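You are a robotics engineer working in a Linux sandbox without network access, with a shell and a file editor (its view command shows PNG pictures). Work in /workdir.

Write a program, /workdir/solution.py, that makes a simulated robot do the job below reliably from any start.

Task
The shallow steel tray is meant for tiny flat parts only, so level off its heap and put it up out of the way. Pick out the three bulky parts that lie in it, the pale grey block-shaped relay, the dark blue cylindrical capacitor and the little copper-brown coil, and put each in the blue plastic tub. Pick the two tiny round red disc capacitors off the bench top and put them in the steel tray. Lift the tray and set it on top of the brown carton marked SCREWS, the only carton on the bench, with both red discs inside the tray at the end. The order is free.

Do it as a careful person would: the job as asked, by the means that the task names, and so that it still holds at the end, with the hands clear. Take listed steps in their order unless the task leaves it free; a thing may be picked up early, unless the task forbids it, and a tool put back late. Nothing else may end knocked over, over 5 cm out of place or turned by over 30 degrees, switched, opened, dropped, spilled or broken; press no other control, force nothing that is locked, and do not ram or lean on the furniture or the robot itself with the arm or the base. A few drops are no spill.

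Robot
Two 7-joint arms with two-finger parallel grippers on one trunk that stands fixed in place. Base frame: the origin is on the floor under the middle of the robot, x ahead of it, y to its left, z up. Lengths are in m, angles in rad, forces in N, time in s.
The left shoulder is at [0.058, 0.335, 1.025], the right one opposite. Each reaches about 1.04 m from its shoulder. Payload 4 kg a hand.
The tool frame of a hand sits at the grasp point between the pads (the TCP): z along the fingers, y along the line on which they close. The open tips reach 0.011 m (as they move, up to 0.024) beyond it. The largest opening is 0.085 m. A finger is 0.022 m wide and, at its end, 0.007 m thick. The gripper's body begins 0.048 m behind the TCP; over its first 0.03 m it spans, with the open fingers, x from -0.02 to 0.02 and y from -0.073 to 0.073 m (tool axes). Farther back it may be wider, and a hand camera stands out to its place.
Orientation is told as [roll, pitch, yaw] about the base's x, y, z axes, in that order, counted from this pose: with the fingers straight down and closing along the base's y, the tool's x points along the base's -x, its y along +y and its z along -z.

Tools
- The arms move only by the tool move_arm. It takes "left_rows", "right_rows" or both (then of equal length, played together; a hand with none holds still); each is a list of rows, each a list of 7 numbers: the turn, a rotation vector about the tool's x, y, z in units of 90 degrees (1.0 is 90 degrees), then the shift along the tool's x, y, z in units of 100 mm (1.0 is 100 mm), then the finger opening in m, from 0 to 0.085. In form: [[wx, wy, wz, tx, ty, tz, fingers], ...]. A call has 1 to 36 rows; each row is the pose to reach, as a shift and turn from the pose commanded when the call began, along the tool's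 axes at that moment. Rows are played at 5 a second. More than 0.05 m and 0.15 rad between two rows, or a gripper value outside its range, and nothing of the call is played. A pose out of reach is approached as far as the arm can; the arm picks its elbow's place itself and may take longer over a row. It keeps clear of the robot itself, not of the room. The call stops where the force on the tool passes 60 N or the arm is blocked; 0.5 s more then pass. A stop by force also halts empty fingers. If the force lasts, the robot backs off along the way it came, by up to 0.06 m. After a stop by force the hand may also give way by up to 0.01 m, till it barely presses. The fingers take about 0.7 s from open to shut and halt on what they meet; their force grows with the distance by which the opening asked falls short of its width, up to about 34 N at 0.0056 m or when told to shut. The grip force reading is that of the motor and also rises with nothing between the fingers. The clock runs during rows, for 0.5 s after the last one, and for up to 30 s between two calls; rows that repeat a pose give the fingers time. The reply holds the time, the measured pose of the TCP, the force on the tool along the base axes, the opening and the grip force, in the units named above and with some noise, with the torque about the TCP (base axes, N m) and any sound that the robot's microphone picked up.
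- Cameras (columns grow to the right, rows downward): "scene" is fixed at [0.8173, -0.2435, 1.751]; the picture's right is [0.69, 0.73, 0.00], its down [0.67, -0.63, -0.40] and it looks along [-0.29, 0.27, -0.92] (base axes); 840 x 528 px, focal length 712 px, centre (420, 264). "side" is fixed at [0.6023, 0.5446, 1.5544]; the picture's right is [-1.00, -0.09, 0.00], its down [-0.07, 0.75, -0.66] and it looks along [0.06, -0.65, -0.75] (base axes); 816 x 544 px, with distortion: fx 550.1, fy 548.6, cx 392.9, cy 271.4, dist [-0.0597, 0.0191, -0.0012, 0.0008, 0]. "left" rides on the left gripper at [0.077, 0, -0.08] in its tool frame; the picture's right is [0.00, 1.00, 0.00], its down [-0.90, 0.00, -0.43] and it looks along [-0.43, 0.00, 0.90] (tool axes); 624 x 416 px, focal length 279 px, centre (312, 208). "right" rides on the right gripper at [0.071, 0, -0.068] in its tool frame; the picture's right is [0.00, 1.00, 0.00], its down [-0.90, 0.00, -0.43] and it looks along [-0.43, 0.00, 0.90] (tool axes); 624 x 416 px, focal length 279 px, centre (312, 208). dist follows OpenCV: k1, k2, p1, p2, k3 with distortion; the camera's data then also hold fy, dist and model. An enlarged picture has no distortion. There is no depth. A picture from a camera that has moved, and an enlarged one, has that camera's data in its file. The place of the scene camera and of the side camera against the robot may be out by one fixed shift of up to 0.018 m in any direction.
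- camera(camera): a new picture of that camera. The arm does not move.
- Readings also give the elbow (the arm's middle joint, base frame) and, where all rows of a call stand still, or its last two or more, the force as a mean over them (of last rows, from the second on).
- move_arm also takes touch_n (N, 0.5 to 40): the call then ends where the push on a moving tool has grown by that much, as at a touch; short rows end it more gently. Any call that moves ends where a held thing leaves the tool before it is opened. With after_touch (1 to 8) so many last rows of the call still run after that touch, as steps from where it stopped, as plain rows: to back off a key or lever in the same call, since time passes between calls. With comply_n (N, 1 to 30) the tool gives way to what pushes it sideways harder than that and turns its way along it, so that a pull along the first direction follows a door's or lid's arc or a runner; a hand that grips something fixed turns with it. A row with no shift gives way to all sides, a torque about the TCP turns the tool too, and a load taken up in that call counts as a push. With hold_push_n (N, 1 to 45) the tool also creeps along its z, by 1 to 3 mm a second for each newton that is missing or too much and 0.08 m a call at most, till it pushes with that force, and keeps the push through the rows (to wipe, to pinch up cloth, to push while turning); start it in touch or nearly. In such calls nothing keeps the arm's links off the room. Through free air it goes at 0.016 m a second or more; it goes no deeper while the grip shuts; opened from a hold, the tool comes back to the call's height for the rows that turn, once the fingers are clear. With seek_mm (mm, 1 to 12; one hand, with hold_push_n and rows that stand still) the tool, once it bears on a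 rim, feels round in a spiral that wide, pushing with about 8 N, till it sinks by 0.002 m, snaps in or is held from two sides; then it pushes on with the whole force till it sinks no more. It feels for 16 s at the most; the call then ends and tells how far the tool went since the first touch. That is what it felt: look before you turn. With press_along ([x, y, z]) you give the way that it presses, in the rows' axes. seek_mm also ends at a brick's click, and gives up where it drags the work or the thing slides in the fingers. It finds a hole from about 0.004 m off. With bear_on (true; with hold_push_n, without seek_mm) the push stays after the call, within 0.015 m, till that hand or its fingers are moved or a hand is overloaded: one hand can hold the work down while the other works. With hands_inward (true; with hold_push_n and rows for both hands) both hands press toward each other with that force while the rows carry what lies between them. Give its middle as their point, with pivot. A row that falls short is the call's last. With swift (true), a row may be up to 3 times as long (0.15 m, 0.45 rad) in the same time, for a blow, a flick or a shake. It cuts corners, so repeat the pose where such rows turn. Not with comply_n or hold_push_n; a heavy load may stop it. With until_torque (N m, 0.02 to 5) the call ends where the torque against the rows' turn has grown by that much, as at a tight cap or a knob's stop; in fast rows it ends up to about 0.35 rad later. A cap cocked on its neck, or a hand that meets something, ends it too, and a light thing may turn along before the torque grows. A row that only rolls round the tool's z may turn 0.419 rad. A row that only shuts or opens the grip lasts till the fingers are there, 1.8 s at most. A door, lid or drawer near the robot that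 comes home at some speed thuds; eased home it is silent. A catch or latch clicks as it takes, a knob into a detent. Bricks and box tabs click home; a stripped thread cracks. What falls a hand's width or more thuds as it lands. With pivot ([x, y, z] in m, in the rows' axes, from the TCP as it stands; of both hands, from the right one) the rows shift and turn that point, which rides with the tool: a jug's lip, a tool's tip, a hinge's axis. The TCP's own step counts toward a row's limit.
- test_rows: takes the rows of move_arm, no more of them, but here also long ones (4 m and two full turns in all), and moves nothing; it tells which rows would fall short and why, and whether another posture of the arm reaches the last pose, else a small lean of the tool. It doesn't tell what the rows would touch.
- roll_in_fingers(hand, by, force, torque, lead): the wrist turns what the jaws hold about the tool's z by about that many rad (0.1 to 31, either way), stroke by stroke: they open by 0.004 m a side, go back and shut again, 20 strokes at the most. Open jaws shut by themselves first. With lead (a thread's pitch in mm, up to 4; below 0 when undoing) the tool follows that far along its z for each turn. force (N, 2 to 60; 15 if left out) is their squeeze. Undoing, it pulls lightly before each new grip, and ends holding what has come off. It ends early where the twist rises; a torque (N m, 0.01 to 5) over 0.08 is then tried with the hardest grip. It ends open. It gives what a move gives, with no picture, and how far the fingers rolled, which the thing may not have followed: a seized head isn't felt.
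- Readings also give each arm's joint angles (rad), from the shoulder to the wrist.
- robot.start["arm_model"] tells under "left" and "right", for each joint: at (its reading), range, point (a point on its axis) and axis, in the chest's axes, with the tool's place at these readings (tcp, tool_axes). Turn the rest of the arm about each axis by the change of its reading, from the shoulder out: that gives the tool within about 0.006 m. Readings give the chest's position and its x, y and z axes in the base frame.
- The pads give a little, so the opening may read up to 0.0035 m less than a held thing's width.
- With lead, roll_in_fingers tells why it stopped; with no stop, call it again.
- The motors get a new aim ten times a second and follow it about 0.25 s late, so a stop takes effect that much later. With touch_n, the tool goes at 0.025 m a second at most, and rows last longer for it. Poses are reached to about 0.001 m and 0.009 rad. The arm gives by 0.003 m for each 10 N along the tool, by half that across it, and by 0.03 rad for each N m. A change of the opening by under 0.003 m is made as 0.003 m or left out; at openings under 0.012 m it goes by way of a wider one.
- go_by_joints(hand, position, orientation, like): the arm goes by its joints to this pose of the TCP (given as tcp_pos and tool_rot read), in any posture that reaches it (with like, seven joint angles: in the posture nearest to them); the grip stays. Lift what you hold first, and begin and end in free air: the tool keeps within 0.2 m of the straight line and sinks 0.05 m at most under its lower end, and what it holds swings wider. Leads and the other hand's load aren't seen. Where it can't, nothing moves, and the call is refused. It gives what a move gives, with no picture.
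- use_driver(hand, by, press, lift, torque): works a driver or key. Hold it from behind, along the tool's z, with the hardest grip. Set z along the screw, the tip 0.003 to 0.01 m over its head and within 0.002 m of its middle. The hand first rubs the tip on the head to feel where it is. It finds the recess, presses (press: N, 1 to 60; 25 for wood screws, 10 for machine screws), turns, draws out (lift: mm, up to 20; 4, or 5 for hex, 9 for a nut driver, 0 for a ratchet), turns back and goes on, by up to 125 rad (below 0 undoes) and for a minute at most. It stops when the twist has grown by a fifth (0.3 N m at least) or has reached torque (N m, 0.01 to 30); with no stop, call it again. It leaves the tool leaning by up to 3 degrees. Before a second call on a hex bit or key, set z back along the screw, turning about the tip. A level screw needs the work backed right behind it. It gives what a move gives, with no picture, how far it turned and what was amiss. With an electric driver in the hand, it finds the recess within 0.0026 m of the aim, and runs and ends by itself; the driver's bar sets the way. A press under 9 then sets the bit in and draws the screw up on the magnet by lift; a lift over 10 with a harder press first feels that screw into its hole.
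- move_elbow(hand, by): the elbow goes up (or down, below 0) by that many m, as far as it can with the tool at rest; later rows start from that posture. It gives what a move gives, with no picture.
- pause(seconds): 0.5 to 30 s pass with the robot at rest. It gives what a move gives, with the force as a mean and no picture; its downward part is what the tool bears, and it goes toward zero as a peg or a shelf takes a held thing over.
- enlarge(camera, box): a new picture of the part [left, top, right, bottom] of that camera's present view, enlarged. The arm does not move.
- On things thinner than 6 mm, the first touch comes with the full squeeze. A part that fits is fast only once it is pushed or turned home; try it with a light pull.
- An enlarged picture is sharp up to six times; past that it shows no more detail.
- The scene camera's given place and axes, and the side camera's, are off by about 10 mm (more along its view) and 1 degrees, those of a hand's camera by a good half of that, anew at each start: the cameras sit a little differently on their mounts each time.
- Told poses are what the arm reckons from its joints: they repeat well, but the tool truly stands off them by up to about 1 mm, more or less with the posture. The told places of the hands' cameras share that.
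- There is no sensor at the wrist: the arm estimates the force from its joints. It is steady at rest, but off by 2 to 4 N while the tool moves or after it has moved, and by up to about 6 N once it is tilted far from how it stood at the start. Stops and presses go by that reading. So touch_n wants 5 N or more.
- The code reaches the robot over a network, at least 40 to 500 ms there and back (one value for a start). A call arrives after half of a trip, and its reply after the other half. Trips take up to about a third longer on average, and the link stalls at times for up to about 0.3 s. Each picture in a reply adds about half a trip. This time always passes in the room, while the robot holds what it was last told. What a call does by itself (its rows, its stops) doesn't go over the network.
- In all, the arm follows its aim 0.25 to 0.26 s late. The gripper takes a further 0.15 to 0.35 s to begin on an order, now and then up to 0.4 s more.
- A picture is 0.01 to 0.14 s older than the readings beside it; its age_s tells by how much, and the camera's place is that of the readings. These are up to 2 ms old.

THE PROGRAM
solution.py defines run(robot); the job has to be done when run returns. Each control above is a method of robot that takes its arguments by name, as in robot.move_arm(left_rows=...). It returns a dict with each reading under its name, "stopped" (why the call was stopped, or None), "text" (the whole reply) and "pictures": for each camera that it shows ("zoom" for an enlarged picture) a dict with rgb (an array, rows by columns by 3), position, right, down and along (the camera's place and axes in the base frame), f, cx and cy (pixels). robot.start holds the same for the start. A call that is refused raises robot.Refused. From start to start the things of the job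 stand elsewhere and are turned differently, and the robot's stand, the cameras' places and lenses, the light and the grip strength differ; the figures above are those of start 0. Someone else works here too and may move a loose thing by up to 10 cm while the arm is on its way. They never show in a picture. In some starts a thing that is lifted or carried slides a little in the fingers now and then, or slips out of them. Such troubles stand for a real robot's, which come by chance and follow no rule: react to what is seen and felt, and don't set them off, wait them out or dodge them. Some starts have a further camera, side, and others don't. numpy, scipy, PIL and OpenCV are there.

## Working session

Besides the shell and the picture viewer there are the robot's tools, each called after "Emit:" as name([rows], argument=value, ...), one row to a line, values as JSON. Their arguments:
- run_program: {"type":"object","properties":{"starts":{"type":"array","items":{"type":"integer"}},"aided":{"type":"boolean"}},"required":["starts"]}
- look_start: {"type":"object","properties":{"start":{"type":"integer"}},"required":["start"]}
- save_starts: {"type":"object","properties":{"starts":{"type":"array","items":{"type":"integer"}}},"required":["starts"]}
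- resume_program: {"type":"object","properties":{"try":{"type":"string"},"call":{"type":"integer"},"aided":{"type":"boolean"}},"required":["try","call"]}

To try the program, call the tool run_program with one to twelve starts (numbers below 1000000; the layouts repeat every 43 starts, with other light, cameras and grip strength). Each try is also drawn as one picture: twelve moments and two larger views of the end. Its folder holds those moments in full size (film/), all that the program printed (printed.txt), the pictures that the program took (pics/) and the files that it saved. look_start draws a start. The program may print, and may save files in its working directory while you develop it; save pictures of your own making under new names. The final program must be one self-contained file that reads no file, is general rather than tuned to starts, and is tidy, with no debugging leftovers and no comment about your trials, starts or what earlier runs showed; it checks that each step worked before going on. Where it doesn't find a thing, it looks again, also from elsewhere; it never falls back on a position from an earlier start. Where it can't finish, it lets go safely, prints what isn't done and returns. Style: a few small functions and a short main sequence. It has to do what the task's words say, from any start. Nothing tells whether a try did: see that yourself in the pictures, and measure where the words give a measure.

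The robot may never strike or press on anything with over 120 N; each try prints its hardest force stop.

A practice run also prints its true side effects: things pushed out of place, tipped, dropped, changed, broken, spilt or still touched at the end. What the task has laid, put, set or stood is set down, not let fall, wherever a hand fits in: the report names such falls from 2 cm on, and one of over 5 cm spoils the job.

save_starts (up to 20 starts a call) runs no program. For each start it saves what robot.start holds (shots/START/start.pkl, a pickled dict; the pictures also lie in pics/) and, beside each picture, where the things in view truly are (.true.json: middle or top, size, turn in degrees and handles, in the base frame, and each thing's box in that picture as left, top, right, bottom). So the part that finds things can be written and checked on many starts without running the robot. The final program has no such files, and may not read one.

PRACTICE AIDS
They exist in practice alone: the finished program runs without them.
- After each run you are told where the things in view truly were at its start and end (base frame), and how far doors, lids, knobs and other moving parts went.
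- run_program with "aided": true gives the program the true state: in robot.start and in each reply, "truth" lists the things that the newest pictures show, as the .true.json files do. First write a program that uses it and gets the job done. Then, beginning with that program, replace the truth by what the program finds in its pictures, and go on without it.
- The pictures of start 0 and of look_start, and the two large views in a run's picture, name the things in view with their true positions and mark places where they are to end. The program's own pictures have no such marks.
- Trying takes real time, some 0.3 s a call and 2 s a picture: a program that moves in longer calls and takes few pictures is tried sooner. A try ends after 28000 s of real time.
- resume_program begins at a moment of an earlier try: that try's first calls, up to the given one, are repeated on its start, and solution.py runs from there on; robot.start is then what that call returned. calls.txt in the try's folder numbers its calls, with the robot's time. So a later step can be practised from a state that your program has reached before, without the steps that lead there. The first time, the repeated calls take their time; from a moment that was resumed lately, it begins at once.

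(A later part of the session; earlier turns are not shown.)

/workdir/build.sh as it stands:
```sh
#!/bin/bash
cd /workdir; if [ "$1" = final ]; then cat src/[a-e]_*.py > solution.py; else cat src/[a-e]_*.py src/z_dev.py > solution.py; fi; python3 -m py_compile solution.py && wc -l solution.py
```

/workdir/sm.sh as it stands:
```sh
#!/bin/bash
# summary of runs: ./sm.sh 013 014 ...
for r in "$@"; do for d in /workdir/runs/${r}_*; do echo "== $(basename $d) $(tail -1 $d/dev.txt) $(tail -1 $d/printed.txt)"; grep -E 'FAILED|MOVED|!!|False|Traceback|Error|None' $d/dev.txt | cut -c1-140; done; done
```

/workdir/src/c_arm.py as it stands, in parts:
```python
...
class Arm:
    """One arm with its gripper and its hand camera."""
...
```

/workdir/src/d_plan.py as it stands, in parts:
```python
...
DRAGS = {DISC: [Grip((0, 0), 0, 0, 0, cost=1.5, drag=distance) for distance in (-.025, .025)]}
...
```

```bash
cd /workdir && grep  "plan_p\|pick \|count\|deliver\|touch_down\|!!\|lead_head" runs/04[23]_start361/dev.txt | cut -c1-110 | head -70; ./build.sh
```

```text
[52 590s] lead_heading disc 1.23 @(0.689 0.103 0.760 178) err(-0.8 1.0 -2) cpu 0.0
[52 590s] plan_pick disc cost 5.02 (0.689 0.103 0.790) h-2 l22 r-0 w0.0090+0.0065 spot (0.0005, 0) cpu 0.1
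[58 604s] touch_down -0.1 mm F[0.6, 1.7, 1.0] cpu 0.0
[62 610s] pick disc FAILED cpu 1.6
[70 619s] lead_heading disc 1.19 @(0.690 0.107 0.764 180) err(-0.5 1.0 0) cpu 0.0
[70 619s] plan_pick disc cost 5.24 (0.678 0.108 0.790) h-10 l35 r-0 w0.0090+0.0065 spot (0.007, 0) cpu 0.1
[76 632s] touch_down -0.1 mm F[0.0, 1.8, 3.2] cpu 0.0
[80 639s] pick disc FAILED cpu 1.5
[88 648s] lead_heading disc 1.16 @(0.691 0.110 0.764 178) err(-0.2 0.3 -1) cpu 0.0
[88 648s] plan_pick disc cost 5.86 (0.693 0.111 0.790) h8 l15 r-0 w0.0090+0.0065 spot (0.0005, 0) cpu 0.1
[94 661s] touch_down 0.1 mm F[0.4, 1.8, 1.7] cpu 0.0
[98 668s] pick disc FAILED cpu 1.5
[106 677s] lead_heading disc 1.19 @(0.691 0.118 0.764 180) err(-1.2 0.9 -1) cpu 0.0
[106 677s] plan_pick disc cost 5.91 (0.689 0.118 0.790) h-0 l25 r-0 w0.0090+0.0065 spot (0.0005, 0) cpu 0.1
[112 689s] touch_down -0.1 mm F[-0.1, 2.9, 1.3] cpu 0.0
[116 696s] pick disc FAILED cpu 1.5
[124 704s] lead_heading disc 1.22 @(0.691 0.123 0.764 180) err(-1.0 0.9 -1) cpu 0.0
[124 704s] plan_pick disc cost 6.18 (0.681 0.123 0.789) h-0 l45 r-0 w0.0090+0.0065 spot (0.0005, 0) cpu 0.1
[130 718s] touch_down -0.2 mm F[1.0, 4.5, 4.7] cpu 0.0
[134 725s] pick disc FAILED cpu 1.2
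[142 734s] lead_heading disc 1.19 @(0.691 0.128 0.764 182) err(-1.0 0.4 1) cpu 0.0
[142 734s] plan_pick disc cost 6.08 (0.695 0.128 0.790) h7 l12 r-0 w0.0090+0.0065 spot (0.0005, 0) cpu 0.1
[148 747s] touch_down 0.0 mm F[1.4, 2.6, 0.8] cpu 0.0
[152 754s] pick disc FAILED cpu 1.3
[160 763s] lead_heading disc 1.18 @(0.691 0.133 0.764 182) err(-0.2 0.5 -1) cpu 0.0
[160 763s] plan_pick disc cost 7.10 (0.687 0.129 0.790) h-93 l15 r0 w0.0165+0.0075 spot (0.004, 0) cpu 0.1
[166 776s] touch_down 12.7 mm F[0.6, 1.7, 1.7] cpu 0.0
[168 779s] pick disc FAILED cpu 1.3
[260 903s] count disc in tray: 1 cpu 0.7
[266 911s] lead_heading disc 1.22 @(0.691 0.133 0.760 182) err(0.0 0.5 -1) cpu 0.0
[266 911s] plan_pick disc cost 5.83 (0.687 0.129 0.790) h87 l-13 r-0 w0.0165+0.0075 spot (0.004, 0) cpu 0.1
[272 924s] touch_down 13.1 mm F[-0.1, 1.8, 1.7] cpu 0.0
[274 927s] pick disc FAILED cpu 1.3
[348 1030s] count disc in tray: 1 cpu 0.6
[348 1030s] deliver disc False ======== cpu 30.4
[355 1043s] plan_pick tray cost 0.40 (0.678 0.037 0.790) h-2 l35 r-0 w0.0030+0.0140 spot (-0.015, -0.043) cpu 
[361 1055s] touch_down -0.0 mm F[0.0, 0.3, -1.5] cpu 0.0
[364 1060s] pick tray HELD 0.0030 cpu 0.4
[364 1060s] plan_put cost 0.00 (0.702 -0.257 0.881) h15 l35 r0 cpu 0.0
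[368 1072s] touch_down -0.3 mm F[-0.5, 0.0, 2.1] cpu 0.0
[379 1084s] count tray in carton: 1 cpu 0.4
[379 1084s] deliver tray True ======== cpu 1.5
[385 1091s] count disc in tray: 1 cpu 0.6
[391 1099s] lead_heading disc 1.31 @(0.692 0.132 0.760 182) err(0.5 0.0 -1) cpu 0.0
[391 1099s] plan_pick disc cost 0.27 (0.682 0.132 0.786) h7 l30 r-0 w0.0090+0.0065 spot (0.007, 0) cpu 0.0
[397 1110s] touch_down 0.3 mm F[1.8, 1.7, 0.7] cpu 0.0
[400 1116s] pick disc HELD 0.0078 cpu 0.6
[400 1116s] plan_put cost 0.00 (0.709 -0.211 0.880) h15 l30 r0 cpu 0.1
[404 1128s] touch_down -0.5 mm F[1.8, 0.6, 1.5] cpu 0.0
[415 1140s] count disc in tray: 2 cpu 0.6
[415 1140s] deliver disc True ======== cpu 1.5
1127 solution.py
```

```bash
cd /workdir
./build.sh
```

```text
1127 solution.py
```

Emit:
run_program(starts=[778,821,777,792,835,786,801,803], aided=true)

```text
start 778: the program ran to its end; ended at 455 s after 252 calls; force stops 0; side effects: none; picture: runs/044_start778/film.png
truly, at the start (base frame, m): relay middle [0.72, -0.06, 0.775], turned 180.0 degrees; blue parts tub middle [0.595, -0.291, 0.78], turned 4.0 degrees; capacitor middle [0.642, -0.056, 0.771], turned -90.0 degrees; choke coil middle [0.684, -0.062, 0.77], turned 180.0 degrees; disc capacitor middle [0.827, 0.256, 0.762], turned -12.0 degrees; parts tray middle [0.68, -0.06, 0.77], turned 175.0 degrees; disc capacitor middle [0.673, 0.357, 0.762], turned -100.0 degrees; spares box middle [0.819, -0.279, 0.805], turned -126.0 degrees; far socket switch middle [0.523, 0.295, 0.798], turned to -10.0 degrees (shut -10.0, open 10.0); black plug adapter middle [0.514, 0.351, 0.812], turned -120.0 degrees; middle socket switch middle [0.545, 0.333, 0.798], turned to -10.0 degrees (shut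 -10.0, open 10.0); heat sink middle [0.574, 0.234, 0.775], turned -130.0 degrees; orange iron plug middle [0.54, 0.384, 0.808], turned -120.0 degrees; extension board middle [0.529, 0.342, 0.778], turned -120.0 degrees; near socket switch middle [0.567, 0.369, 0.798], turned to -10.0 degrees (shut -10.0, open 10.0); soldering iron middle [0.571, 0.299, 0.773], turned -123.0 degrees
truly, at the end (base frame, m): relay middle [0.619, -0.282, 0.775], turned -107.0 degrees; blue parts tub middle [0.595, -0.291, 0.78], turned 4.0 degrees; capacitor middle [0.586, -0.297, 0.771], turned -115.0 degrees; choke coil middle [0.564, -0.291, 0.77], turned -177.0 degrees; disc capacitor middle [0.797, -0.281, 0.856], turned -25.0 degrees; parts tray middle [0.822, -0.278, 0.86], turned -175.0 degrees; disc capacitor middle [0.826, -0.274, 0.856], turned 51.0 degrees; spares box middle [0.819, -0.279, 0.805], turned -126.0 degrees; orange iron plug middle [0.54, 0.384, 0.808], turned -120.0 degrees; black plug adapter middle [0.514, 0.351, 0.812], turned -120.0 degrees; near socket switch middle [0.567, 0.369, 0.798], turned to -10.0 degrees (shut -10.0, open 10.0); middle socket switch middle [0.545, 0.333, 0.798], turned to -10.0 degrees (shut -10.0, open 10.0); extension board middle [0.529, 0.342, 0.778], turned -120.0 degrees; far socket switch middle [0.523, 0.295, 0.798], turned to -10.0 degrees (shut -10.0, open 10.0); soldering iron middle [0.571, 0.299, 0.773], turned -123.0 degrees; insulated spade terminal middle [0.629, 0.361, 0.763], turned -110.0 degrees
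truly, parts that move: far socket switch turns from -10 (shut) to 10 (open) degrees: -10 at the start, -10 to -10 on the way, -10 at the end; middle socket switch turns from -10 (shut) to 10 (open) degrees: -10 at the start, -10 to -10 on the way, -10 at the end; near socket switch turns from -10 (shut) to 10 (open) degrees: -10 at the start, -10 to -10 on the way, -10 at the end; sprung battery contact slides from 0 (shut) to 4 (open) mm: -0 at the start, -0 to -0 on the way, -0 at the end; black test button slides from 0 (shut) to 1 (open) mm: -0 at the start, -0 to -0 on the way, -0 at the end; tester switch turns from -10 (shut) to 10 (open) degrees: -10 at the start, -10 to -10 on the way, -10 at the end; mains switch turns from -10 (shut) to 10 (open) degrees: 10 at the start, 10 to 10 on the way, 10 at the end; red slider slides from 0 (shut) to 12 (open) mm: -0 at the start, -0 to -0 on the way, -0 at the end
All done.

start 821: the program ran to its end; ended at 472 s after 260 calls; force stops 0; side effects: none; picture: runs/044_start821/film.png
truly, at the start (base frame, m): relay middle [0.72, -0.06, 0.775], turned 180.0 degrees; blue parts tub middle [0.595, -0.291, 0.78], turned 4.0 degrees; capacitor middle [0.642, -0.056, 0.771], turned -90.0 degrees; choke coil middle [0.684, -0.062, 0.77], turned 180.0 degrees; disc capacitor middle [0.827, 0.256, 0.762], turned -12.0 degrees; parts tray middle [0.68, -0.06, 0.77], turned 175.0 degrees; disc capacitor middle [0.673, 0.357, 0.762], turned -100.0 degrees; spares box middle [0.819, -0.279, 0.805], turned -126.0 degrees; far socket switch middle [0.523, 0.295, 0.798], turned to -10.0 degrees (shut -10.0, open 10.0); black plug adapter middle [0.514, 0.351, 0.812], turned -120.0 degrees; middle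 socket switch middle [0.545, 0.333, 0.798], turned to -10.0 degrees (shut -10.0, open 10.0); heat sink middle [0.574, 0.234, 0.775], turned -130.0 degrees; orange iron plug middle [0.54, 0.384, 0.808], turned -120.0 degrees; extension board middle [0.529, 0.342, 0.778], turned -120.0 degrees; iron rest middle [0.565, 0.07, 0.782], turned -92.0 degrees; near socket switch middle [0.567, 0.369, 0.798], turned to -10.0 degrees (shut -10.0, open 10.0)
truly, at the end (base frame, m): relay middle [0.623, -0.284, 0.775], turned -103.0 degrees; blue parts tub middle [0.596, -0.291, 0.78], turned 4.0 degrees; capacitor middle [0.588, -0.29, 0.771], turned -177.0 degrees; choke coil middle [0.557, -0.293, 0.77], turned 172.0 degrees; disc capacitor middle [0.798, -0.282, 0.856], turned -28.0 degrees; parts tray middle [0.823, -0.278, 0.86], turned -176.0 degrees; disc capacitor middle [0.819, -0.284, 0.856], turned -118.0 degrees; spares box middle [0.819, -0.279, 0.805], turned -126.0 degrees; orange iron plug middle [0.54, 0.384, 0.808], turned -120.0 degrees; black plug adapter middle [0.514, 0.351, 0.812], turned -120.0 degrees; near socket switch middle [0.567, 0.369, 0.798], turned to -10.0 degrees (shut -10.0, open 10.0); middle socket switch middle [0.545, 0.333, 0.798], turned to -10.0 degrees (shut -10.0, open 10.0); extension board middle [0.529, 0.342, 0.778], turned -120.0 degrees; far socket switch middle [0.523, 0.295, 0.798], turned to -10.0 degrees (shut -10.0, open 10.0); soldering iron middle [0.571, 0.299, 0.773], turned -123.0 degrees; insulated spade terminal middle [0.629, 0.361, 0.763], turned -110.0 degrees
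truly, parts that move: far socket switch turns from -10 (shut) to 10 (open) degrees: -10 at the start, -10 to -10 on the way, -10 at the end; middle socket switch turns from -10 (shut) to 10 (open) degrees: -10 at the start, -10 to -10 on the way, -10 at the end; near socket switch turns from -10 (shut) to 10 (open) degrees: -10 at the start, -10 to -10 on the way, -10 at the end; sprung battery contact slides from 0 (shut) to 4 (open) mm: -0 at the start, -0 to -0 on the way, -0 at the end; black test button slides from 0 (shut) to 1 (open) mm: -0 at the start, -0 to -0 on the way, -0 at the end; tester switch turns from -10 (shut) to 10 (open) degrees: -10 at the start, -10 to -10 on the way, -10 at the end; mains switch turns from -10 (shut) to 10 (open) degrees: 10 at the start, 10 to 10 on the way, 10 at the end; red slider slides from 0 (shut) to 12 (open) mm: -0 at the start, -0 to -0 on the way, -0 at the end
All done.

start 777: the program ran to its end; ended at 402 s after 247 calls; force stops 0; side effects: none; picture: runs/044_start777/film.png
truly, at the start (base frame, m): relay middle [0.72, -0.01, 0.775], turned 180.0 degrees; blue parts tub middle [0.708, -0.122, 0.78], turned -176.0 degrees; capacitor middle [0.642, -0.006, 0.771], turned -90.0 degrees; choke coil middle [0.684, -0.012, 0.77], turned 180.0 degrees; disc capacitor middle [0.67, 0.409, 0.763], turned -139.0 degrees; parts tray middle [0.68, -0.01, 0.77], turned 175.0 degrees; disc capacitor middle [0.714, 0.32, 0.762], turned -70.0 degrees; spares box middle [0.701, -0.262, 0.805], turned -87.0 degrees; far socket switch middle [0.523, 0.345, 0.798], turned to -10.0 degrees (shut -10.0, open 10.0); black plug adapter middle [0.514, 0.401, 0.812], turned -120.0 degrees; middle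 socket switch middle [0.546, 0.383, 0.798], turned to -10.0 degrees (shut -10.0, open 10.0); orange iron plug middle [0.54, 0.434, 0.808], turned -120.0 degrees; heat sink middle [0.574, 0.284, 0.775], turned -130.0 degrees; extension board middle [0.529, 0.392, 0.778], turned -120.0 degrees; near socket switch middle [0.567, 0.419, 0.798], turned to -10.0 degrees (shut -10.0, open 10.0); soldering iron middle [0.571, 0.349, 0.773], turned -123.0 degrees
truly, at the end (base frame, m): relay middle [0.731, -0.113, 0.775], turned -106.0 degrees; blue parts tub middle [0.709, -0.122, 0.78], turned -176.0 degrees; capacitor middle [0.701, -0.127, 0.771], turned -116.0 degrees; choke coil middle [0.68, -0.117, 0.77], turned -95.0 degrees; disc capacitor middle [0.673, -0.263, 0.856], turned 161.0 degrees; parts tray middle [0.705, -0.263, 0.86], turned -177.0 degrees; disc capacitor middle [0.71, -0.264, 0.856], turned -20.0 degrees; spares box middle [0.701, -0.262, 0.805], turned -87.0 degrees; black plug adapter middle [0.514, 0.401, 0.812], turned -120.0 degrees; orange iron plug middle [0.54, 0.434, 0.808], turned -120.0 degrees; near socket switch middle [0.567, 0.419, 0.798], turned to -10.0 degrees (shut -10.0, open 10.0); middle socket switch middle [0.546, 0.383, 0.798], turned to -10.0 degrees (shut -10.0, open 10.0); far socket switch middle [0.523, 0.345, 0.798], turned to -10.0 degrees (shut -10.0, open 10.0); extension board middle [0.529, 0.392, 0.778], turned -120.0 degrees; soldering iron middle [0.571, 0.349, 0.773], turned -123.0 degrees; silver capacitor middle [0.629, 0.388, 0.767], turned -150.0 degrees
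truly, parts that move: far socket switch turns from -10 (shut) to 10 (open) degrees: -10 at the start, -10 to -10 on the way, -10 at the end; middle socket switch turns from -10 (shut) to 10 (open) degrees: -10 at the start, -10 to -10 on the way, -10 at the end; near socket switch turns from -10 (shut) to 10 (open) degrees: -10 at the start, -10 to -10 on the way, -10 at the end; sprung battery contact slides from 0 (shut) to 4 (open) mm: -0 at the start, -0 to -0 on the way, -0 at the end; black test button slides from 0 (shut) to 1 (open) mm: -0 at the start, -0 to -0 on the way, -0 at the end; tester switch turns from -10 (shut) to 10 (open) degrees: -10 at the start, -10 to -10 on the way, -10 at the end; red slider slides from 0 (shut) to 12 (open) mm: -0 at the start, -0 to -0 on the way, -0 at the end
All done.

start 792: the program ran to its end; ended at 481 s after 261 calls; force stops 0; side effects: none; picture: runs/044_start792/film.png
truly, at the start (base frame, m): relay middle [0.72, -0.01, 0.775], turned 180.0 degrees; blue parts tub middle [0.562, -0.171, 0.78], turned 116.0 degrees; capacitor middle [0.642, -0.006, 0.771], turned -90.0 degrees; choke coil middle [0.684, -0.012, 0.77], turned 180.0 degrees; disc capacitor middle [0.783, 0.373, 0.762], turned -31.0 degrees; parts tray middle [0.68, -0.01, 0.77], turned 175.0 degrees; disc capacitor middle [0.774, 0.442, 0.762], turned 38.0 degrees; spares box middle [0.795, -0.217, 0.805], turned -105.0 degrees; far socket switch middle [0.523, 0.345, 0.798], turned to -10.0 degrees (shut -10.0, open 10.0); black plug adapter middle [0.514, 0.401, 0.812], turned -120.0 degrees; middle socket switch middle [0.546, 0.383, 0.798], turned to -10.0 degrees (shut -10.0, open 10.0); heat sink middle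 [0.574, 0.284, 0.775], turned -130.0 degrees; orange iron plug middle [0.54, 0.434, 0.808], turned -120.0 degrees; extension board middle [0.529, 0.392, 0.778], turned -120.0 degrees; near socket switch middle [0.567, 0.419, 0.798], turned to -10.0 degrees (shut -10.0, open 10.0); soldering iron middle [0.571, 0.349, 0.773], turned -123.0 degrees
truly, at the end (base frame, m): relay middle [0.579, -0.189, 0.775], turned -163.0 degrees; blue parts tub middle [0.562, -0.171, 0.78], turned 116.0 degrees; capacitor middle [0.554, -0.147, 0.771], turned -130.0 degrees; choke coil middle [0.542, -0.126, 0.77], turned -65.0 degrees; disc capacitor middle [0.796, -0.223, 0.856], turned -99.0 degrees; parts tray middle [0.797, -0.217, 0.86], turned 96.0 degrees; disc capacitor middle [0.795, -0.181, 0.856], turned 123.0 degrees; spares box middle [0.795, -0.217, 0.805], turned -105.0 degrees; black plug adapter middle [0.514, 0.401, 0.812], turned -120.0 degrees; orange iron plug middle [0.54, 0.434, 0.808], turned -120.0 degrees; near socket switch middle [0.567, 0.419, 0.798], turned to -10.0 degrees (shut -10.0, open 10.0); middle socket switch middle [0.546, 0.383, 0.798], turned to -10.0 degrees (shut -10.0, open 10.0); far socket switch middle [0.523, 0.345, 0.798], turned to -10.0 degrees (shut -10.0, open 10.0); extension board middle [0.529, 0.392, 0.778], turned -120.0 degrees; soldering iron middle [0.571, 0.349, 0.773], turned -123.0 degrees; silver capacitor middle [0.629, 0.388, 0.767], turned -150.0 degrees
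truly, parts that move: far socket switch turns from -10 (shut) to 10 (open) degrees: -10 at the start, -10 to -10 on the way, -10 at the end; middle socket switch turns from -10 (shut) to 10 (open) degrees: -10 at the start, -10 to -10 on the way, -10 at the end; near socket switch turns from -10 (shut) to 10 (open) degrees: -10 at the start, -10 to -10 on the way, -10 at the end; sprung battery contact slides from 0 (shut) to 4 (open) mm: -0 at the start, -0 to -0 on the way, -0 at the end; black test button slides from 0 (shut) to 1 (open) mm: -0 at the start, -0 to -0 on the way, -0 at the end; tester switch turns from -10 (shut) to 10 (open) degrees: -10 at the start, -10 to -10 on the way, -10 at the end; mains switch turns from -10 (shut) to 10 (open) degrees: 10 at the start, 10 to 10 on the way, 10 at the end; red slider slides from 0 (shut) to 12 (open) mm: -0 at the start, -0 to -0 on the way, -0 at the end
All done.

start 835: the program ran to its end; ended at 556 s after 301 calls; force stops 0; side effects: none; picture: runs/044_start835/film.png
truly, at the start (base frame, m): relay middle [0.72, -0.01, 0.775], turned 180.0 degrees; blue parts tub middle [0.562, -0.171, 0.78], turned 116.0 degrees; capacitor middle [0.642, -0.006, 0.771], turned -90.0 degrees; choke coil middle [0.684, -0.012, 0.77], turned 180.0 degrees; disc capacitor middle [0.783, 0.373, 0.762], turned -31.0 degrees; parts tray middle [0.68, -0.01, 0.77], turned 175.0 degrees; disc capacitor middle [0.774, 0.442, 0.762], turned 38.0 degrees; spares box middle [0.795, -0.217, 0.805], turned -105.0 degrees; black plug adapter middle [0.514, 0.401, 0.812], turned -120.0 degrees; far socket switch middle [0.523, 0.345, 0.798], turned to -10.0 degrees (shut -10.0, open 10.0); middle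 socket switch middle [0.546, 0.383, 0.798], turned to -10.0 degrees (shut -10.0, open 10.0); orange iron plug middle [0.54, 0.434, 0.808], turned -120.0 degrees; extension board middle [0.529, 0.392, 0.778], turned -120.0 degrees; heat sink middle [0.574, 0.284, 0.775], turned -130.0 degrees; near socket switch middle [0.567, 0.419, 0.798], turned to -10.0 degrees (shut -10.0, open 10.0); soldering iron middle [0.571, 0.349, 0.773], turned -123.0 degrees
truly, at the end (base frame, m): relay middle [0.574, -0.197, 0.775], turned -161.0 degrees; blue parts tub middle [0.562, -0.171, 0.78], turned 116.0 degrees; capacitor middle [0.557, -0.169, 0.771], turned 116.0 degrees; choke coil middle [0.542, -0.132, 0.77], turned -65.0 degrees; disc capacitor middle [0.798, -0.218, 0.856], turned -9.0 degrees; parts tray middle [0.796, -0.218, 0.86], turned -175.0 degrees; disc capacitor middle [0.769, -0.223, 0.856], turned -35.0 degrees; spares box middle [0.795, -0.217, 0.805], turned -105.0 degrees; black plug adapter middle [0.514, 0.401, 0.812], turned -120.0 degrees; orange iron plug middle [0.54, 0.434, 0.808], turned -120.0 degrees; near socket switch middle [0.567, 0.419, 0.798], turned to -10.0 degrees (shut -10.0, open 10.0); middle socket switch middle [0.546, 0.383, 0.798], turned to -10.0 degrees (shut -10.0, open 10.0); far socket switch middle [0.523, 0.345, 0.798], turned to -10.0 degrees (shut -10.0, open 10.0); extension board middle [0.529, 0.392, 0.778], turned -120.0 degrees; soldering iron middle [0.571, 0.349, 0.773], turned -123.0 degrees; silver capacitor middle [0.629, 0.388, 0.767], turned -150.0 degrees
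truly, parts that move: far socket switch turns from -10 (shut) to 10 (open) degrees: -10 at the start, -10 to -10 on the way, -10 at the end; middle socket switch turns from -10 (shut) to 10 (open) degrees: -10 at the start, -10 to -10 on the way, -10 at the end; near socket switch turns from -10 (shut) to 10 (open) degrees: -10 at the start, -10 to -10 on the way, -10 at the end; sprung battery contact slides from 0 (shut) to 4 (open) mm: -0 at the start, -0 to -0 on the way, -0 at the end; black test button slides from 0 (shut) to 1 (open) mm: -0 at the start, -0 to -0 on the way, -0 at the end; tester switch turns from -10 (shut) to 10 (open) degrees: -10 at the start, -10 to -10 on the way, -10 at the end; mains switch turns from -10 (shut) to 10 (open) degrees: 10 at the start, 10 to 10 on the way, 10 at the end; red slider slides from 0 (shut) to 12 (open) mm: -0 at the start, -0 to -0 on the way, -0 at the end
All done.

start 786: the program ran to its end; ended at 400 s after 251 calls; force stops 0; side effects: none; picture: runs/044_start786/film.png
truly, at the start (base frame, m): relay middle [0.72, -0.01, 0.775], turned 180.0 degrees; blue parts tub middle [0.797, -0.188, 0.78], turned 133.0 degrees; capacitor middle [0.642, -0.006, 0.771], turned -90.0 degrees; choke coil middle [0.684, -0.012, 0.77], turned 180.0 degrees; disc capacitor middle [0.671, 0.087, 0.762], turned -21.0 degrees; parts tray middle [0.68, -0.01, 0.77], turned 175.0 degrees; disc capacitor middle [0.802, 0.368, 0.762], turned -145.0 degrees; spares box middle [0.601, -0.189, 0.805], turned -173.0 degrees; far socket switch middle [0.523, 0.345, 0.798], turned to -10.0 degrees (shut -10.0, open 10.0); iron rest middle [0.565, 0.12, 0.782], turned -92.0 degrees; black plug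 adapter middle [0.514, 0.401, 0.812], turned -120.0 degrees; heat sink middle [0.574, 0.284, 0.775], turned -130.0 degrees; middle socket switch middle [0.546, 0.383, 0.798], turned to -10.0 degrees (shut -10.0, open 10.0); extension board middle [0.529, 0.392, 0.778], turned -120.0 degrees; orange iron plug middle [0.54, 0.434, 0.808], turned -120.0 degrees; near socket switch middle [0.567, 0.419, 0.798], turned to -10.0 degrees (shut -10.0, open 10.0)
truly, at the end (base frame, m): relay middle [0.823, -0.201, 0.775], turned -160.0 degrees; blue parts tub middle [0.798, -0.187, 0.78], turned 133.0 degrees; capacitor middle [0.793, -0.182, 0.771], turned 133.0 degrees; choke coil middle [0.771, -0.159, 0.77], turned 146.0 degrees; disc capacitor middle [0.623, -0.182, 0.856], turned -12.0 degrees; parts tray middle [0.604, -0.188, 0.86], turned -162.0 degrees; disc capacitor middle [0.585, -0.194, 0.856], turned -177.0 degrees; spares box middle [0.601, -0.189, 0.805], turned -173.0 degrees; black plug adapter middle [0.514, 0.401, 0.812], turned -120.0 degrees; orange iron plug middle [0.54, 0.434, 0.808], turned -120.0 degrees; near socket switch middle [0.567, 0.419, 0.798], turned to -10.0 degrees (shut -10.0, open 10.0); middle socket switch middle [0.546, 0.383, 0.798], turned to -10.0 degrees (shut -10.0, open 10.0); far socket switch middle [0.523, 0.345, 0.798], turned to -10.0 degrees (shut -10.0, open 10.0); extension board middle [0.529, 0.392, 0.778], turned -120.0 degrees; soldering iron middle [0.571, 0.349, 0.773], turned -123.0 degrees; silver capacitor middle [0.629, 0.388, 0.767], turned -150.0 degrees
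truly, parts that move: far socket switch turns from -10 (shut) to 10 (open) degrees: -10 at the start, -10 to -10 on the way, -10 at the end; middle socket switch turns from -10 (shut) to 10 (open) degrees: -10 at the start, -10 to -10 on the way, -10 at the end; near socket switch turns from -10 (shut) to 10 (open) degrees: -10 at the start, -10 to -10 on the way, -10 at the end; sprung battery contact slides from 0 (shut) to 4 (open) mm: -0 at the start, -0 to -0 on the way, -0 at the end; black test button slides from 0 (shut) to 1 (open) mm: -0 at the start, -0 to -0 on the way, -0 at the end; tester switch turns from -10 (shut) to 10 (open) degrees: -10 at the start, -10 to -10 on the way, -10 at the end; mains switch turns from -10 (shut) to 10 (open) degrees: 10 at the start, 10 to 10 on the way, 10 at the end; red slider slides from 0 (shut) to 12 (open) mm: -0 at the start, -0 to -0 on the way, -0 at the end
All done.

start 801: the program ran to its end; ended at 467 s after 264 calls; force stops 0; side effects: none; picture: runs/044_start801/film.png
truly, at the start (base frame, m): relay middle [0.72, -0.06, 0.775], turned 180.0 degrees; blue parts tub middle [0.6, -0.175, 0.78], turned 180.0 degrees; capacitor middle [0.642, -0.056, 0.771], turned -90.0 degrees; choke coil middle [0.684, -0.062, 0.77], turned 180.0 degrees; disc capacitor middle [0.784, 0.368, 0.762], turned 91.0 degrees; parts tray middle [0.68, -0.06, 0.77], turned 175.0 degrees; disc capacitor middle [0.684, 0.181, 0.763], turned -20.0 degrees; spares box middle [0.63, -0.339, 0.805], turned -57.0 degrees; far socket switch middle [0.523, 0.295, 0.798], turned to -10.0 degrees (shut -10.0, open 10.0); black plug adapter middle [0.514, 0.351, 0.812], turned -120.0 degrees; heat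 sink middle [0.574, 0.234, 0.775], turned -130.0 degrees; middle socket switch middle [0.545, 0.333, 0.798], turned to -10.0 degrees (shut -10.0, open 10.0); iron rest middle [0.565, 0.07, 0.782], turned -92.0 degrees; orange iron plug middle [0.54, 0.384, 0.808], turned -120.0 degrees; extension board middle [0.529, 0.342, 0.778], turned -120.0 degrees; near socket switch middle [0.567, 0.369, 0.798], turned to -10.0 degrees (shut -10.0, open 10.0)
truly, at the end (base frame, m): relay middle [0.63, -0.167, 0.775], turned -98.0 degrees; blue parts tub middle [0.603, -0.175, 0.78], turned 180.0 degrees; capacitor middle [0.597, -0.177, 0.771], turned -178.0 degrees; choke coil middle [0.563, -0.176, 0.77], turned -180.0 degrees; disc capacitor middle [0.606, -0.342, 0.856], turned -25.0 degrees; parts tray middle [0.631, -0.34, 0.86], turned -177.0 degrees; disc capacitor middle [0.634, -0.336, 0.856], turned 59.0 degrees; spares box middle [0.63, -0.339, 0.805], turned -57.0 degrees; orange iron plug middle [0.54, 0.384, 0.808], turned -120.0 degrees; black plug adapter middle [0.514, 0.351, 0.812], turned -120.0 degrees; near socket switch middle [0.567, 0.369, 0.798], turned to -10.0 degrees (shut -10.0, open 10.0); middle socket switch middle [0.545, 0.333, 0.798], turned to -10.0 degrees (shut -10.0, open 10.0); extension board middle [0.529, 0.342, 0.778], turned -120.0 degrees; far socket switch middle [0.523, 0.295, 0.798], turned to -10.0 degrees (shut -10.0, open 10.0); soldering iron middle [0.571, 0.299, 0.773], turned -123.0 degrees; insulated spade terminal middle [0.629, 0.361, 0.763], turned -110.0 degrees
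truly, parts that move: far socket switch turns from -10 (shut) to 10 (open) degrees: -10 at the start, -10 to -10 on the way, -10 at the end; middle socket switch turns from -10 (shut) to 10 (open) degrees: -10 at the start, -10 to -10 on the way, -10 at the end; near socket switch turns from -10 (shut) to 10 (open) degrees: -10 at the start, -10 to -10 on the way, -10 at the end; sprung battery contact slides from 0 (shut) to 4 (open) mm: -0 at the start, -0 to -0 on the way, -0 at the end; black test button slides from 0 (shut) to 1 (open) mm: -0 at the start, -0 to -0 on the way, -0 at the end; tester switch turns from -10 (shut) to 10 (open) degrees: -10 at the start, -10 to -10 on the way, -10 at the end; mains switch turns from -10 (shut) to 10 (open) degrees: 10 at the start, 10 to 10 on the way, 10 at the end; red slider slides from 0 (shut) to 12 (open) mm: -0 at the start, -0 to -0 on the way, -0 at the end
All done.

start 803: the program ran to its end; ended at 422 s after 233 calls; force stops 0; side effects: none; picture: runs/044_start803/film.png
truly, at the start (base frame, m): relay middle [0.77, -0.01, 0.775], turned -180.0 degrees; blue parts tub middle [0.665, -0.285, 0.78], turned 173.0 degrees; capacitor middle [0.692, -0.006, 0.771], turned -90.0 degrees; choke coil middle [0.734, -0.012, 0.77], turned -180.0 degrees; disc capacitor middle [0.764, 0.322, 0.762], turned -23.0 degrees; parts tray middle [0.73, -0.01, 0.77], turned 175.0 degrees; disc capacitor middle [0.746, 0.235, 0.763], turned 12.0 degrees; spares box middle [0.869, -0.265, 0.805], turned 126.0 degrees; far socket switch middle [0.573, 0.345, 0.798], turned to -10.0 degrees (shut -10.0, open 10.0); black plug adapter middle [0.564, 0.401, 0.812], turned -120.0 degrees;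 middle socket switch middle [0.595, 0.383, 0.798], turned to -10.0 degrees (shut -10.0, open 10.0); orange iron plug middle [0.59, 0.434, 0.808], turned -120.0 degrees; heat sink middle [0.624, 0.284, 0.775], turned -130.0 degrees; extension board middle [0.578, 0.393, 0.778], turned -120.0 degrees; near socket switch middle [0.616, 0.419, 0.798], turned to -10.0 degrees (shut -10.0, open 10.0); soldering iron middle [0.621, 0.35, 0.773], turned -123.0 degrees
truly, at the end (base frame, m): relay middle [0.689, -0.28, 0.775], turned -117.0 degrees; blue parts tub middle [0.665, -0.282, 0.78], turned 172.0 degrees; capacitor middle [0.648, -0.289, 0.771], turned 80.0 degrees; choke coil middle [0.63, -0.278, 0.77], turned -179.0 degrees; disc capacitor middle [0.845, -0.271, 0.856], turned -20.0 degrees; parts tray middle [0.87, -0.265, 0.86], turned -174.0 degrees; disc capacitor middle [0.873, -0.267, 0.856], turned -6.0 degrees; spares box middle [0.869, -0.265, 0.805], turned 126.0 degrees; black plug adapter middle [0.564, 0.401, 0.812], turned -120.0 degrees; orange iron plug middle [0.59, 0.434, 0.808], turned -120.0 degrees; middle socket switch middle [0.595, 0.383, 0.798], turned to -10.0 degrees (shut -10.0, open 10.0); near socket switch middle [0.616, 0.419, 0.798], turned to -10.0 degrees (shut -10.0, open 10.0); far socket switch middle [0.573, 0.345, 0.798], turned to -10.0 degrees (shut -10.0, open 10.0); extension board middle [0.578, 0.393, 0.778], turned -120.0 degrees; soldering iron middle [0.621, 0.35, 0.773], turned -123.0 degrees; silver capacitor middle [0.679, 0.389, 0.767], turned -150.0 degrees
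truly, parts that move: far socket switch turns from -10 (shut) to 10 (open) degrees: -10 at the start, -10 to -10 on the way, -10 at the end; middle socket switch turns from -10 (shut) to 10 (open) degrees: -10 at the start, -10 to -10 on the way, -10 at the end; near socket switch turns from -10 (shut) to 10 (open) degrees: -10 at the start, -10 to -10 on the way, -10 at the end; sprung battery contact slides from 0 (shut) to 4 (open) mm: -0 at the start, -0 to -0 on the way, -0 at the end; tester switch turns from -10 (shut) to 10 (open) degrees: -10 at the start, -10 to -10 on the way, -10 at the end; black test button slides from 0 (shut) to 1 (open) mm: -0 at the start, -0 to -0 on the way, -0 at the end; mains switch turns from -10 (shut) to 10 (open) degrees: 10 at the start, 10 to 10 on the way, 10 at the end; red slider slides from 0 (shut) to 12 (open) mm: -0 at the start, -0 to -0 on the way, -0 at the end
All done.
```

```bash
cd /workdir && ./sm.sh 044 | cut -c1-160; grep -A2 "w0.0000+0.0000" runs/044_*/dev.txt | cut -c1-150
```

```text
== 044_start777 real 376 pics 81 j1 0.59 1.016 MB 457 All done.
[177 292s] pick disc FAILED cpu 0.8
== 044_start778 real 439 pics 82 j1 0.73 0.613 MB 456 All done.
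      !! 148 ['stopped in row 4 (left hand): the held thing left the tool; the commanded pose is now the measured one']
[150 268s] pick disc FAILED cpu 0.9
== 044_start786 real 393 pics 82 j1 0.572 0.675 MB 470 All done.
[107 167s] pick capacitor FAILED cpu 1.1
== 044_start792 real 444 pics 85 j1 0.73 0.661 MB 465 All done.
[71 124s] confirm coil MOVED 0.19 0.20 cpu 0.0
[71 124s] pick coil FAILED cpu 1.1
[190 341s] pick disc FAILED cpu 0.7
== 044_start801 real 456 pics 88 j1 0.553 0.717 MB 485 All done.
[151 273s] pick disc FAILED cpu 0.9
== 044_start803 real 380 pics 78 j1 0.599 0.639 MB 465 All done.
== 044_start821 real 440 pics 87 j1 0.579 0.737 MB 481 All done.
[148 278s] pick disc FAILED cpu 0.8
== 044_start835 real 524 pics 92 j1 0.689 0.953 MB 453 All done.
[152 288s] pick disc FAILED cpu 0.8
      !! 169 ['stopped in row 3 (left hand): the held thing left the tool; the commanded pose is now the measured one']
      !! LOST disc 169 (0.795 0.402 0.794) h-30 l43 r0 0.0079
[171 319s] pick disc FAILED cpu 0.8
[216 399s] pick disc FAILED cpu 0.9
[231 428s] pick disc FAILED cpu 0.9
runs/044_start777/dev.txt:[170 277s] plan_pick disc cost 3.64 (0.678 0.405 0.785) h-45 l-0 r-0 w0.0000+0.0000 spot (0, 0) cpu 0.1
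runs/044_start777/dev.txt-[175 288s] touch_down 2.7 mm F[-2.8, -0.6, 1.6] cpu 0.0
runs/044_start777/dev.txt-[177 292s] pick disc FAILED cpu 0.8
--
runs/044_start792/dev.txt:[183 324s] plan_pick disc cost 3.50 (0.770 0.432 0.784) h85 l-0 r0 w0.0000+0.0000 spot (0, 0) cpu 0.1
runs/044_start792/dev.txt-[188 337s] touch_down 3.7 mm F[0.1, -0.1, 4.3] cpu 0.0
runs/044_start792/dev.txt-[190 341s] pick disc FAILED cpu 0.7
--
runs/044_start821/dev.txt:[141 260s] plan_pick disc cost 3.37 (0.675 0.355 0.784) h100 l-0 r0 w0.0000+0.0000 spot (0, 0) cpu 0.1
runs/044_start821/dev.txt-[146 273s] touch_down 4.5 mm F[-1.1, -0.8, 2.5] cpu 0.0
runs/044_start821/dev.txt-[148 278s] pick disc FAILED cpu 0.8
--
runs/044_start835/dev.txt:[209 382s] plan_pick disc cost 2.00 (0.770 0.432 0.785) h90 l-0 r0 w0.0000+0.0000 spot (0, 0) cpu 0.1
runs/044_start835/dev.txt-[214 395s] touch_down 3.0 mm F[-1.7, 0.3, 1.6] cpu 0.0
runs/044_start835/dev.txt-[216 399s] pick disc FAILED cpu 0.9
--
runs/044_start835/dev.txt:[224 411s] plan_pick disc cost 1.64 (0.770 0.432 0.785) h-80 l-0 r0 w0.0000+0.0000 spot (0, 0) cpu 0.1
runs/044_start835/dev.txt-[229 424s] touch_down 2.9 mm F[-1.3, 0.9, 2.2] cpu 0.0
runs/044_start835/dev.txt-[231 428s] pick disc FAILED cpu 0.9
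```

```bash
cd /workdir && ./build.sh final && cp solution.py final_v2.py && awk 'length>105{print FNR": "length}' solution.py; grep -c "truth\|pickle" solution.py
```

```text
1041 solution.py
0
```

Emit:
run_program(starts=[1012,1013,1014,1015,1016,1017,1018,1019,1020,1021,1022,1023])

```text
start 1012: the program ran to its end; ended at 433 s after 250 calls; force stops 0; side effects: none; picture: runs/045_start1012/film.png
truly, at the start (base frame, m): relay middle [0.77, 0.04, 0.775], turned -180.0 degrees; blue parts tub middle [0.65, -0.075, 0.78], turned -180.0 degrees; capacitor middle [0.692, 0.044, 0.771], turned -90.0 degrees; choke coil middle [0.734, 0.038, 0.77], turned -180.0 degrees; disc capacitor middle [0.865, 0.328, 0.762], turned 104.0 degrees; parts tray middle [0.73, 0.04, 0.77], turned 175.0 degrees; disc capacitor middle [0.829, 0.187, 0.762], turned 74.0 degrees; spares box middle [0.694, -0.239, 0.805], turned -177.0 degrees; iron rest middle [0.615, 0.17, 0.782], turned -92.0 degrees; far socket switch middle [0.573, 0.395, 0.798], turned to -10.0 degrees (shut -10.0, open 10.0); heat sink middle [0.624, 0.334, 0.775], turned -130.0 degrees; black plug adapter middle [0.564, 0.451, 0.812], turned -120.0 degrees; middle socket switch middle [0.595, 0.433, 0.798], turned to -10.0 degrees (shut -10.0, open 10.0); AV line tester middle [0.73, 0.2, 0.777], turned -176.0 degrees; extension board middle [0.578, 0.443, 0.778], turned -120.0 degrees; tester switch middle [0.765, 0.212, 0.795], turned to -10.0 degrees (shut -10.0, open 10.0)
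truly, at the end (base frame, m): relay middle [0.678, -0.064, 0.775], turned -114.0 degrees; blue parts tub middle [0.649, -0.072, 0.78], turned 179.0 degrees; capacitor middle [0.643, -0.069, 0.771], turned -172.0 degrees; choke coil middle [0.612, -0.07, 0.77], turned -172.0 degrees; disc capacitor middle [0.667, -0.241, 0.856], turned 166.0 degrees; parts tray middle [0.699, -0.238, 0.86], turned -167.0 degrees; disc capacitor middle [0.697, -0.232, 0.856], turned 172.0 degrees; spares box middle [0.694, -0.239, 0.805], turned -177.0 degrees; black plug adapter middle [0.564, 0.451, 0.812], turned -120.0 degrees; orange iron plug middle [0.59, 0.484, 0.808], turned -120.0 degrees; far socket switch middle [0.573, 0.395, 0.798], turned to -10.0 degrees (shut -10.0, open 10.0); middle socket switch middle [0.595, 0.433, 0.798], turned to -10.0 degrees (shut -10.0, open 10.0); near socket switch middle [0.616, 0.469, 0.798], turned to -10.0 degrees (shut -10.0, open 10.0); extension board middle [0.578, 0.443, 0.778], turned -120.0 degrees; soldering iron middle [0.621, 0.4, 0.773], turned -123.0 degrees; heat sink middle [0.624, 0.334, 0.775], turned -130.0 degrees
truly, parts that move: far socket switch turns from -10 (shut) to 10 (open) degrees: -10 at the start, -10 to -10 on the way, -10 at the end; middle socket switch turns from -10 (shut) to 10 (open) degrees: -10 at the start, -10 to -10 on the way, -10 at the end; tester switch turns from -10 (shut) to 10 (open) degrees: -10 at the start, -10 to -10 on the way, -10 at the end; near socket switch turns from -10 (shut) to 10 (open) degrees: -10 at the start, -10 to -10 on the way, -10 at the end; sprung battery contact slides from 0 (shut) to 4 (open) mm: -0 at the start, -0 to -0 on the way, -0 at the end; mains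 switch turns from -10 (shut) to 10 (open) degrees: 10 at the start, 10 to 10 on the way, 10 at the end; black test button slides from 0 (shut) to 1 (open) mm: -0 at the start, -0 to -0 on the way, -0 at the end; red slider slides from 0 (shut) to 12 (open) mm: -0 at the start, -0 to -0 on the way, -0 at the end
All done.

start 1013: the program ran to its end; ended at 442 s after 250 calls; force stops 0; side effects: none; picture: runs/045_start1013/film.png
truly, at the start (base frame, m): relay middle [0.72, -0.06, 0.775], turned -180.0 degrees; blue parts tub middle [0.6, -0.175, 0.78], turned -180.0 degrees; capacitor middle [0.642, -0.056, 0.771], turned -90.0 degrees; choke coil middle [0.684, -0.062, 0.77], turned -180.0 degrees; disc capacitor middle [0.771, 0.361, 0.762], turned 117.0 degrees; parts tray middle [0.68, -0.06, 0.77], turned 175.0 degrees; disc capacitor middle [0.742, 0.202, 0.762], turned 148.0 degrees; spares box middle [0.574, -0.337, 0.805], turned 166.0 degrees; far socket switch middle [0.523, 0.295, 0.798], turned to -10.0 degrees (shut -10.0, open 10.0); black plug adapter middle [0.514, 0.351, 0.812], turned -120.0 degrees; middle socket switch middle [0.545, 0.333, 0.798], turned to -10.0 degrees (shut -10.0, open 10.0); orange iron plug middle [0.54, 0.384, 0.808], turned -120.0 degrees; heat sink middle [0.574, 0.234, 0.775], turned -130.0 degrees; extension board middle [0.528, 0.343, 0.778], turned -120.0 degrees; near socket switch middle [0.566, 0.369, 0.798], turned to -10.0 degrees (shut -10.0, open 10.0); iron rest middle [0.565, 0.07, 0.782], turned -92.0 degrees
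truly, at the end (base frame, m): relay middle [0.626, -0.166, 0.775], turned -110.0 degrees; blue parts tub middle [0.601, -0.174, 0.78], turned 180.0 degrees; capacitor middle [0.586, -0.178, 0.771], turned -116.0 degrees; choke coil middle [0.572, -0.164, 0.77], turned -91.0 degrees; disc capacitor middle [0.549, -0.332, 0.856], turned 59.0 degrees; parts tray middle [0.575, -0.337, 0.86], turned 176.0 degrees; disc capacitor middle [0.573, -0.334, 0.856], turned 144.0 degrees; spares box middle [0.574, -0.337, 0.805], turned 166.0 degrees; orange iron plug middle [0.54, 0.384, 0.808], turned -120.0 degrees; black plug adapter middle [0.514, 0.351, 0.812], turned -120.0 degrees; near socket switch middle [0.566, 0.369, 0.798], turned to -10.0 degrees (shut -10.0, open 10.0); middle socket switch middle [0.545, 0.333, 0.798], turned to -10.0 degrees (shut -10.0, open 10.0); extension board middle [0.528, 0.343, 0.778], turned -120.0 degrees; far socket switch middle [0.523, 0.295, 0.798], turned to -10.0 degrees (shut -10.0, open 10.0); soldering iron middle [0.571, 0.3, 0.773], turned -123.0 degrees; insulated spade terminal middle [0.629, 0.361, 0.763], turned -110.0 degrees
truly, parts that move: far socket switch turns from -10 (shut) to 10 (open) degrees: -10 at the start, -10 to -10 on the way, -10 at the end; middle socket switch turns from -10 (shut) to 10 (open) degrees: -10 at the start, -10 to -10 on the way, -10 at the end; near socket switch turns from -10 (shut) to 10 (open) degrees: -10 at the start, -10 to -10 on the way, -10 at the end; sprung battery contact slides from 0 (shut) to 4 (open) mm: -0 at the start, -0 to -0 on the way, -0 at the end; black test button slides from 0 (shut) to 1 (open) mm: -0 at the start, -0 to -0 on the way, -0 at the end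; tester switch turns from -10 (shut) to 10 (open) degrees: -10 at the start, -10 to -10 on the way, -10 at the end; mains switch turns from -10 (shut) to 10 (open) degrees: 10 at the start, 10 to 10 on the way, 10 at the end; red slider slides from 0 (shut) to 12 (open) mm: -0 at the start, -0 to -0 on the way, -0 at the end
All done.

start 1014: the program ran to its end; ended at 471 s after 262 calls; force stops 0; side effects: none; picture: runs/045_start1014/film.png
truly, at the start (base frame, m): relay middle [0.72, -0.06, 0.775], turned 180.0 degrees; blue parts tub middle [0.6, -0.175, 0.78], turned 180.0 degrees; capacitor middle [0.642, -0.056, 0.771], turned -90.0 degrees; choke coil middle [0.684, -0.062, 0.77], turned 180.0 degrees; disc capacitor middle [0.774, 0.347, 0.762], turned 6.0 degrees; parts tray middle [0.68, -0.06, 0.77], turned 175.0 degrees; disc capacitor middle [0.809, 0.073, 0.762], turned -55.0 degrees; spares box middle [0.759, -0.313, 0.805], turned -82.0 degrees; far socket switch middle [0.523, 0.295, 0.798], turned to -10.0 degrees (shut -10.0, open 10.0); black plug adapter middle [0.514, 0.351, 0.812], turned -120.0 degrees; middle socket switch middle [0.545, 0.333, 0.798], turned to -10.0 degrees (shut -10.0, open 10.0); orange iron plug middle [0.54, 0.384, 0.808], turned -120.0 degrees; heat sink middle [0.574, 0.234, 0.775], turned -130.0 degrees; extension board middle [0.529, 0.342, 0.778], turned -120.0 degrees; iron rest middle [0.565, 0.07, 0.782], turned -92.0 degrees; near socket switch middle [0.567, 0.369, 0.798], turned to -10.0 degrees (shut -10.0, open 10.0)
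truly, at the end (base frame, m): relay middle [0.625, -0.168, 0.775], turned -110.0 degrees; blue parts tub middle [0.6, -0.175, 0.78], turned 180.0 degrees; capacitor middle [0.587, -0.18, 0.771], turned -116.0 degrees; choke coil middle [0.568, -0.173, 0.77], turned 180.0 degrees; disc capacitor middle [0.734, -0.315, 0.856], turned -33.0 degrees; parts tray middle [0.762, -0.313, 0.86], turned 179.0 degrees; disc capacitor middle [0.763, -0.317, 0.856], turned -33.0 degrees; spares box middle [0.759, -0.313, 0.805], turned -82.0 degrees; orange iron plug middle [0.54, 0.384, 0.808], turned -120.0 degrees; black plug adapter middle [0.514, 0.351, 0.812], turned -120.0 degrees; near socket switch middle [0.567, 0.369, 0.798], turned to -10.0 degrees (shut -10.0, open 10.0); middle socket switch middle [0.545, 0.333, 0.798], turned to -10.0 degrees (shut -10.0, open 10.0); extension board middle [0.529, 0.342, 0.778], turned -120.0 degrees; far socket switch middle [0.523, 0.295, 0.798], turned to -10.0 degrees (shut -10.0, open 10.0); soldering iron middle [0.571, 0.299, 0.773], turned -123.0 degrees; insulated spade terminal middle [0.629, 0.361, 0.763], turned -110.0 degrees
truly, parts that move: far socket switch turns from -10 (shut) to 10 (open) degrees: -10 at the start, -10 to -10 on the way, -10 at the end; middle socket switch turns from -10 (shut) to 10 (open) degrees: -10 at the start, -10 to -10 on the way, -10 at the end; near socket switch turns from -10 (shut) to 10 (open) degrees: -10 at the start, -10 to -10 on the way, -10 at the end; sprung battery contact slides from 0 (shut) to 4 (open) mm: -0 at the start, -0 to -0 on the way, -0 at the end; black test button slides from 0 (shut) to 1 (open) mm: -0 at the start, -0 to -0 on the way, -0 at the end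; tester switch turns from -10 (shut) to 10 (open) degrees: -10 at the start, -10 to -10 on the way, -10 at the end; mains switch turns from -10 (shut) to 10 (open) degrees: 10 at the start, 10 to 10 on the way, 10 at the end; red slider slides from 0 (shut) to 12 (open) mm: -0 at the start, -0 to -0 on the way, -0 at the end
All done.

start 1015: the program ran to its end; ended at 403 s after 233 calls; force stops 0; side effects: none; picture: runs/045_start1015/film.png
truly, at the start (base frame, m): relay middle [0.77, -0.01, 0.775], turned -180.0 degrees; blue parts tub middle [0.605, -0.19, 0.78], turned -62.0 degrees; capacitor middle [0.692, -0.006, 0.771], turned -90.0 degrees; choke coil middle [0.734, -0.012, 0.77], turned -180.0 degrees; disc capacitor middle [0.844, 0.323, 0.762], turned 143.0 degrees; parts tray middle [0.73, -0.01, 0.77], turned 175.0 degrees; disc capacitor middle [0.76, 0.226, 0.763], turned -144.0 degrees; spares box middle [0.863, -0.276, 0.805], turned -159.0 degrees; far socket switch middle [0.573, 0.345, 0.798], turned to -10.0 degrees (shut -10.0, open 10.0); black plug adapter middle [0.564, 0.401, 0.812], turned -120.0 degrees; middle socket switch middle [0.595, 0.383, 0.798], turned to -10.0 degrees (shut -10.0, open 10.0); orange iron plug middle [0.59, 0.434, 0.808], turned -120.0 degrees; heat sink middle [0.624, 0.284, 0.775], turned -130.0 degrees; extension board middle [0.578, 0.393, 0.778], turned -120.0 degrees; near socket switch middle [0.616, 0.419, 0.798], turned to -10.0 degrees (shut -10.0, open 10.0); soldering iron middle [0.621, 0.35, 0.773], turned -123.0 degrees
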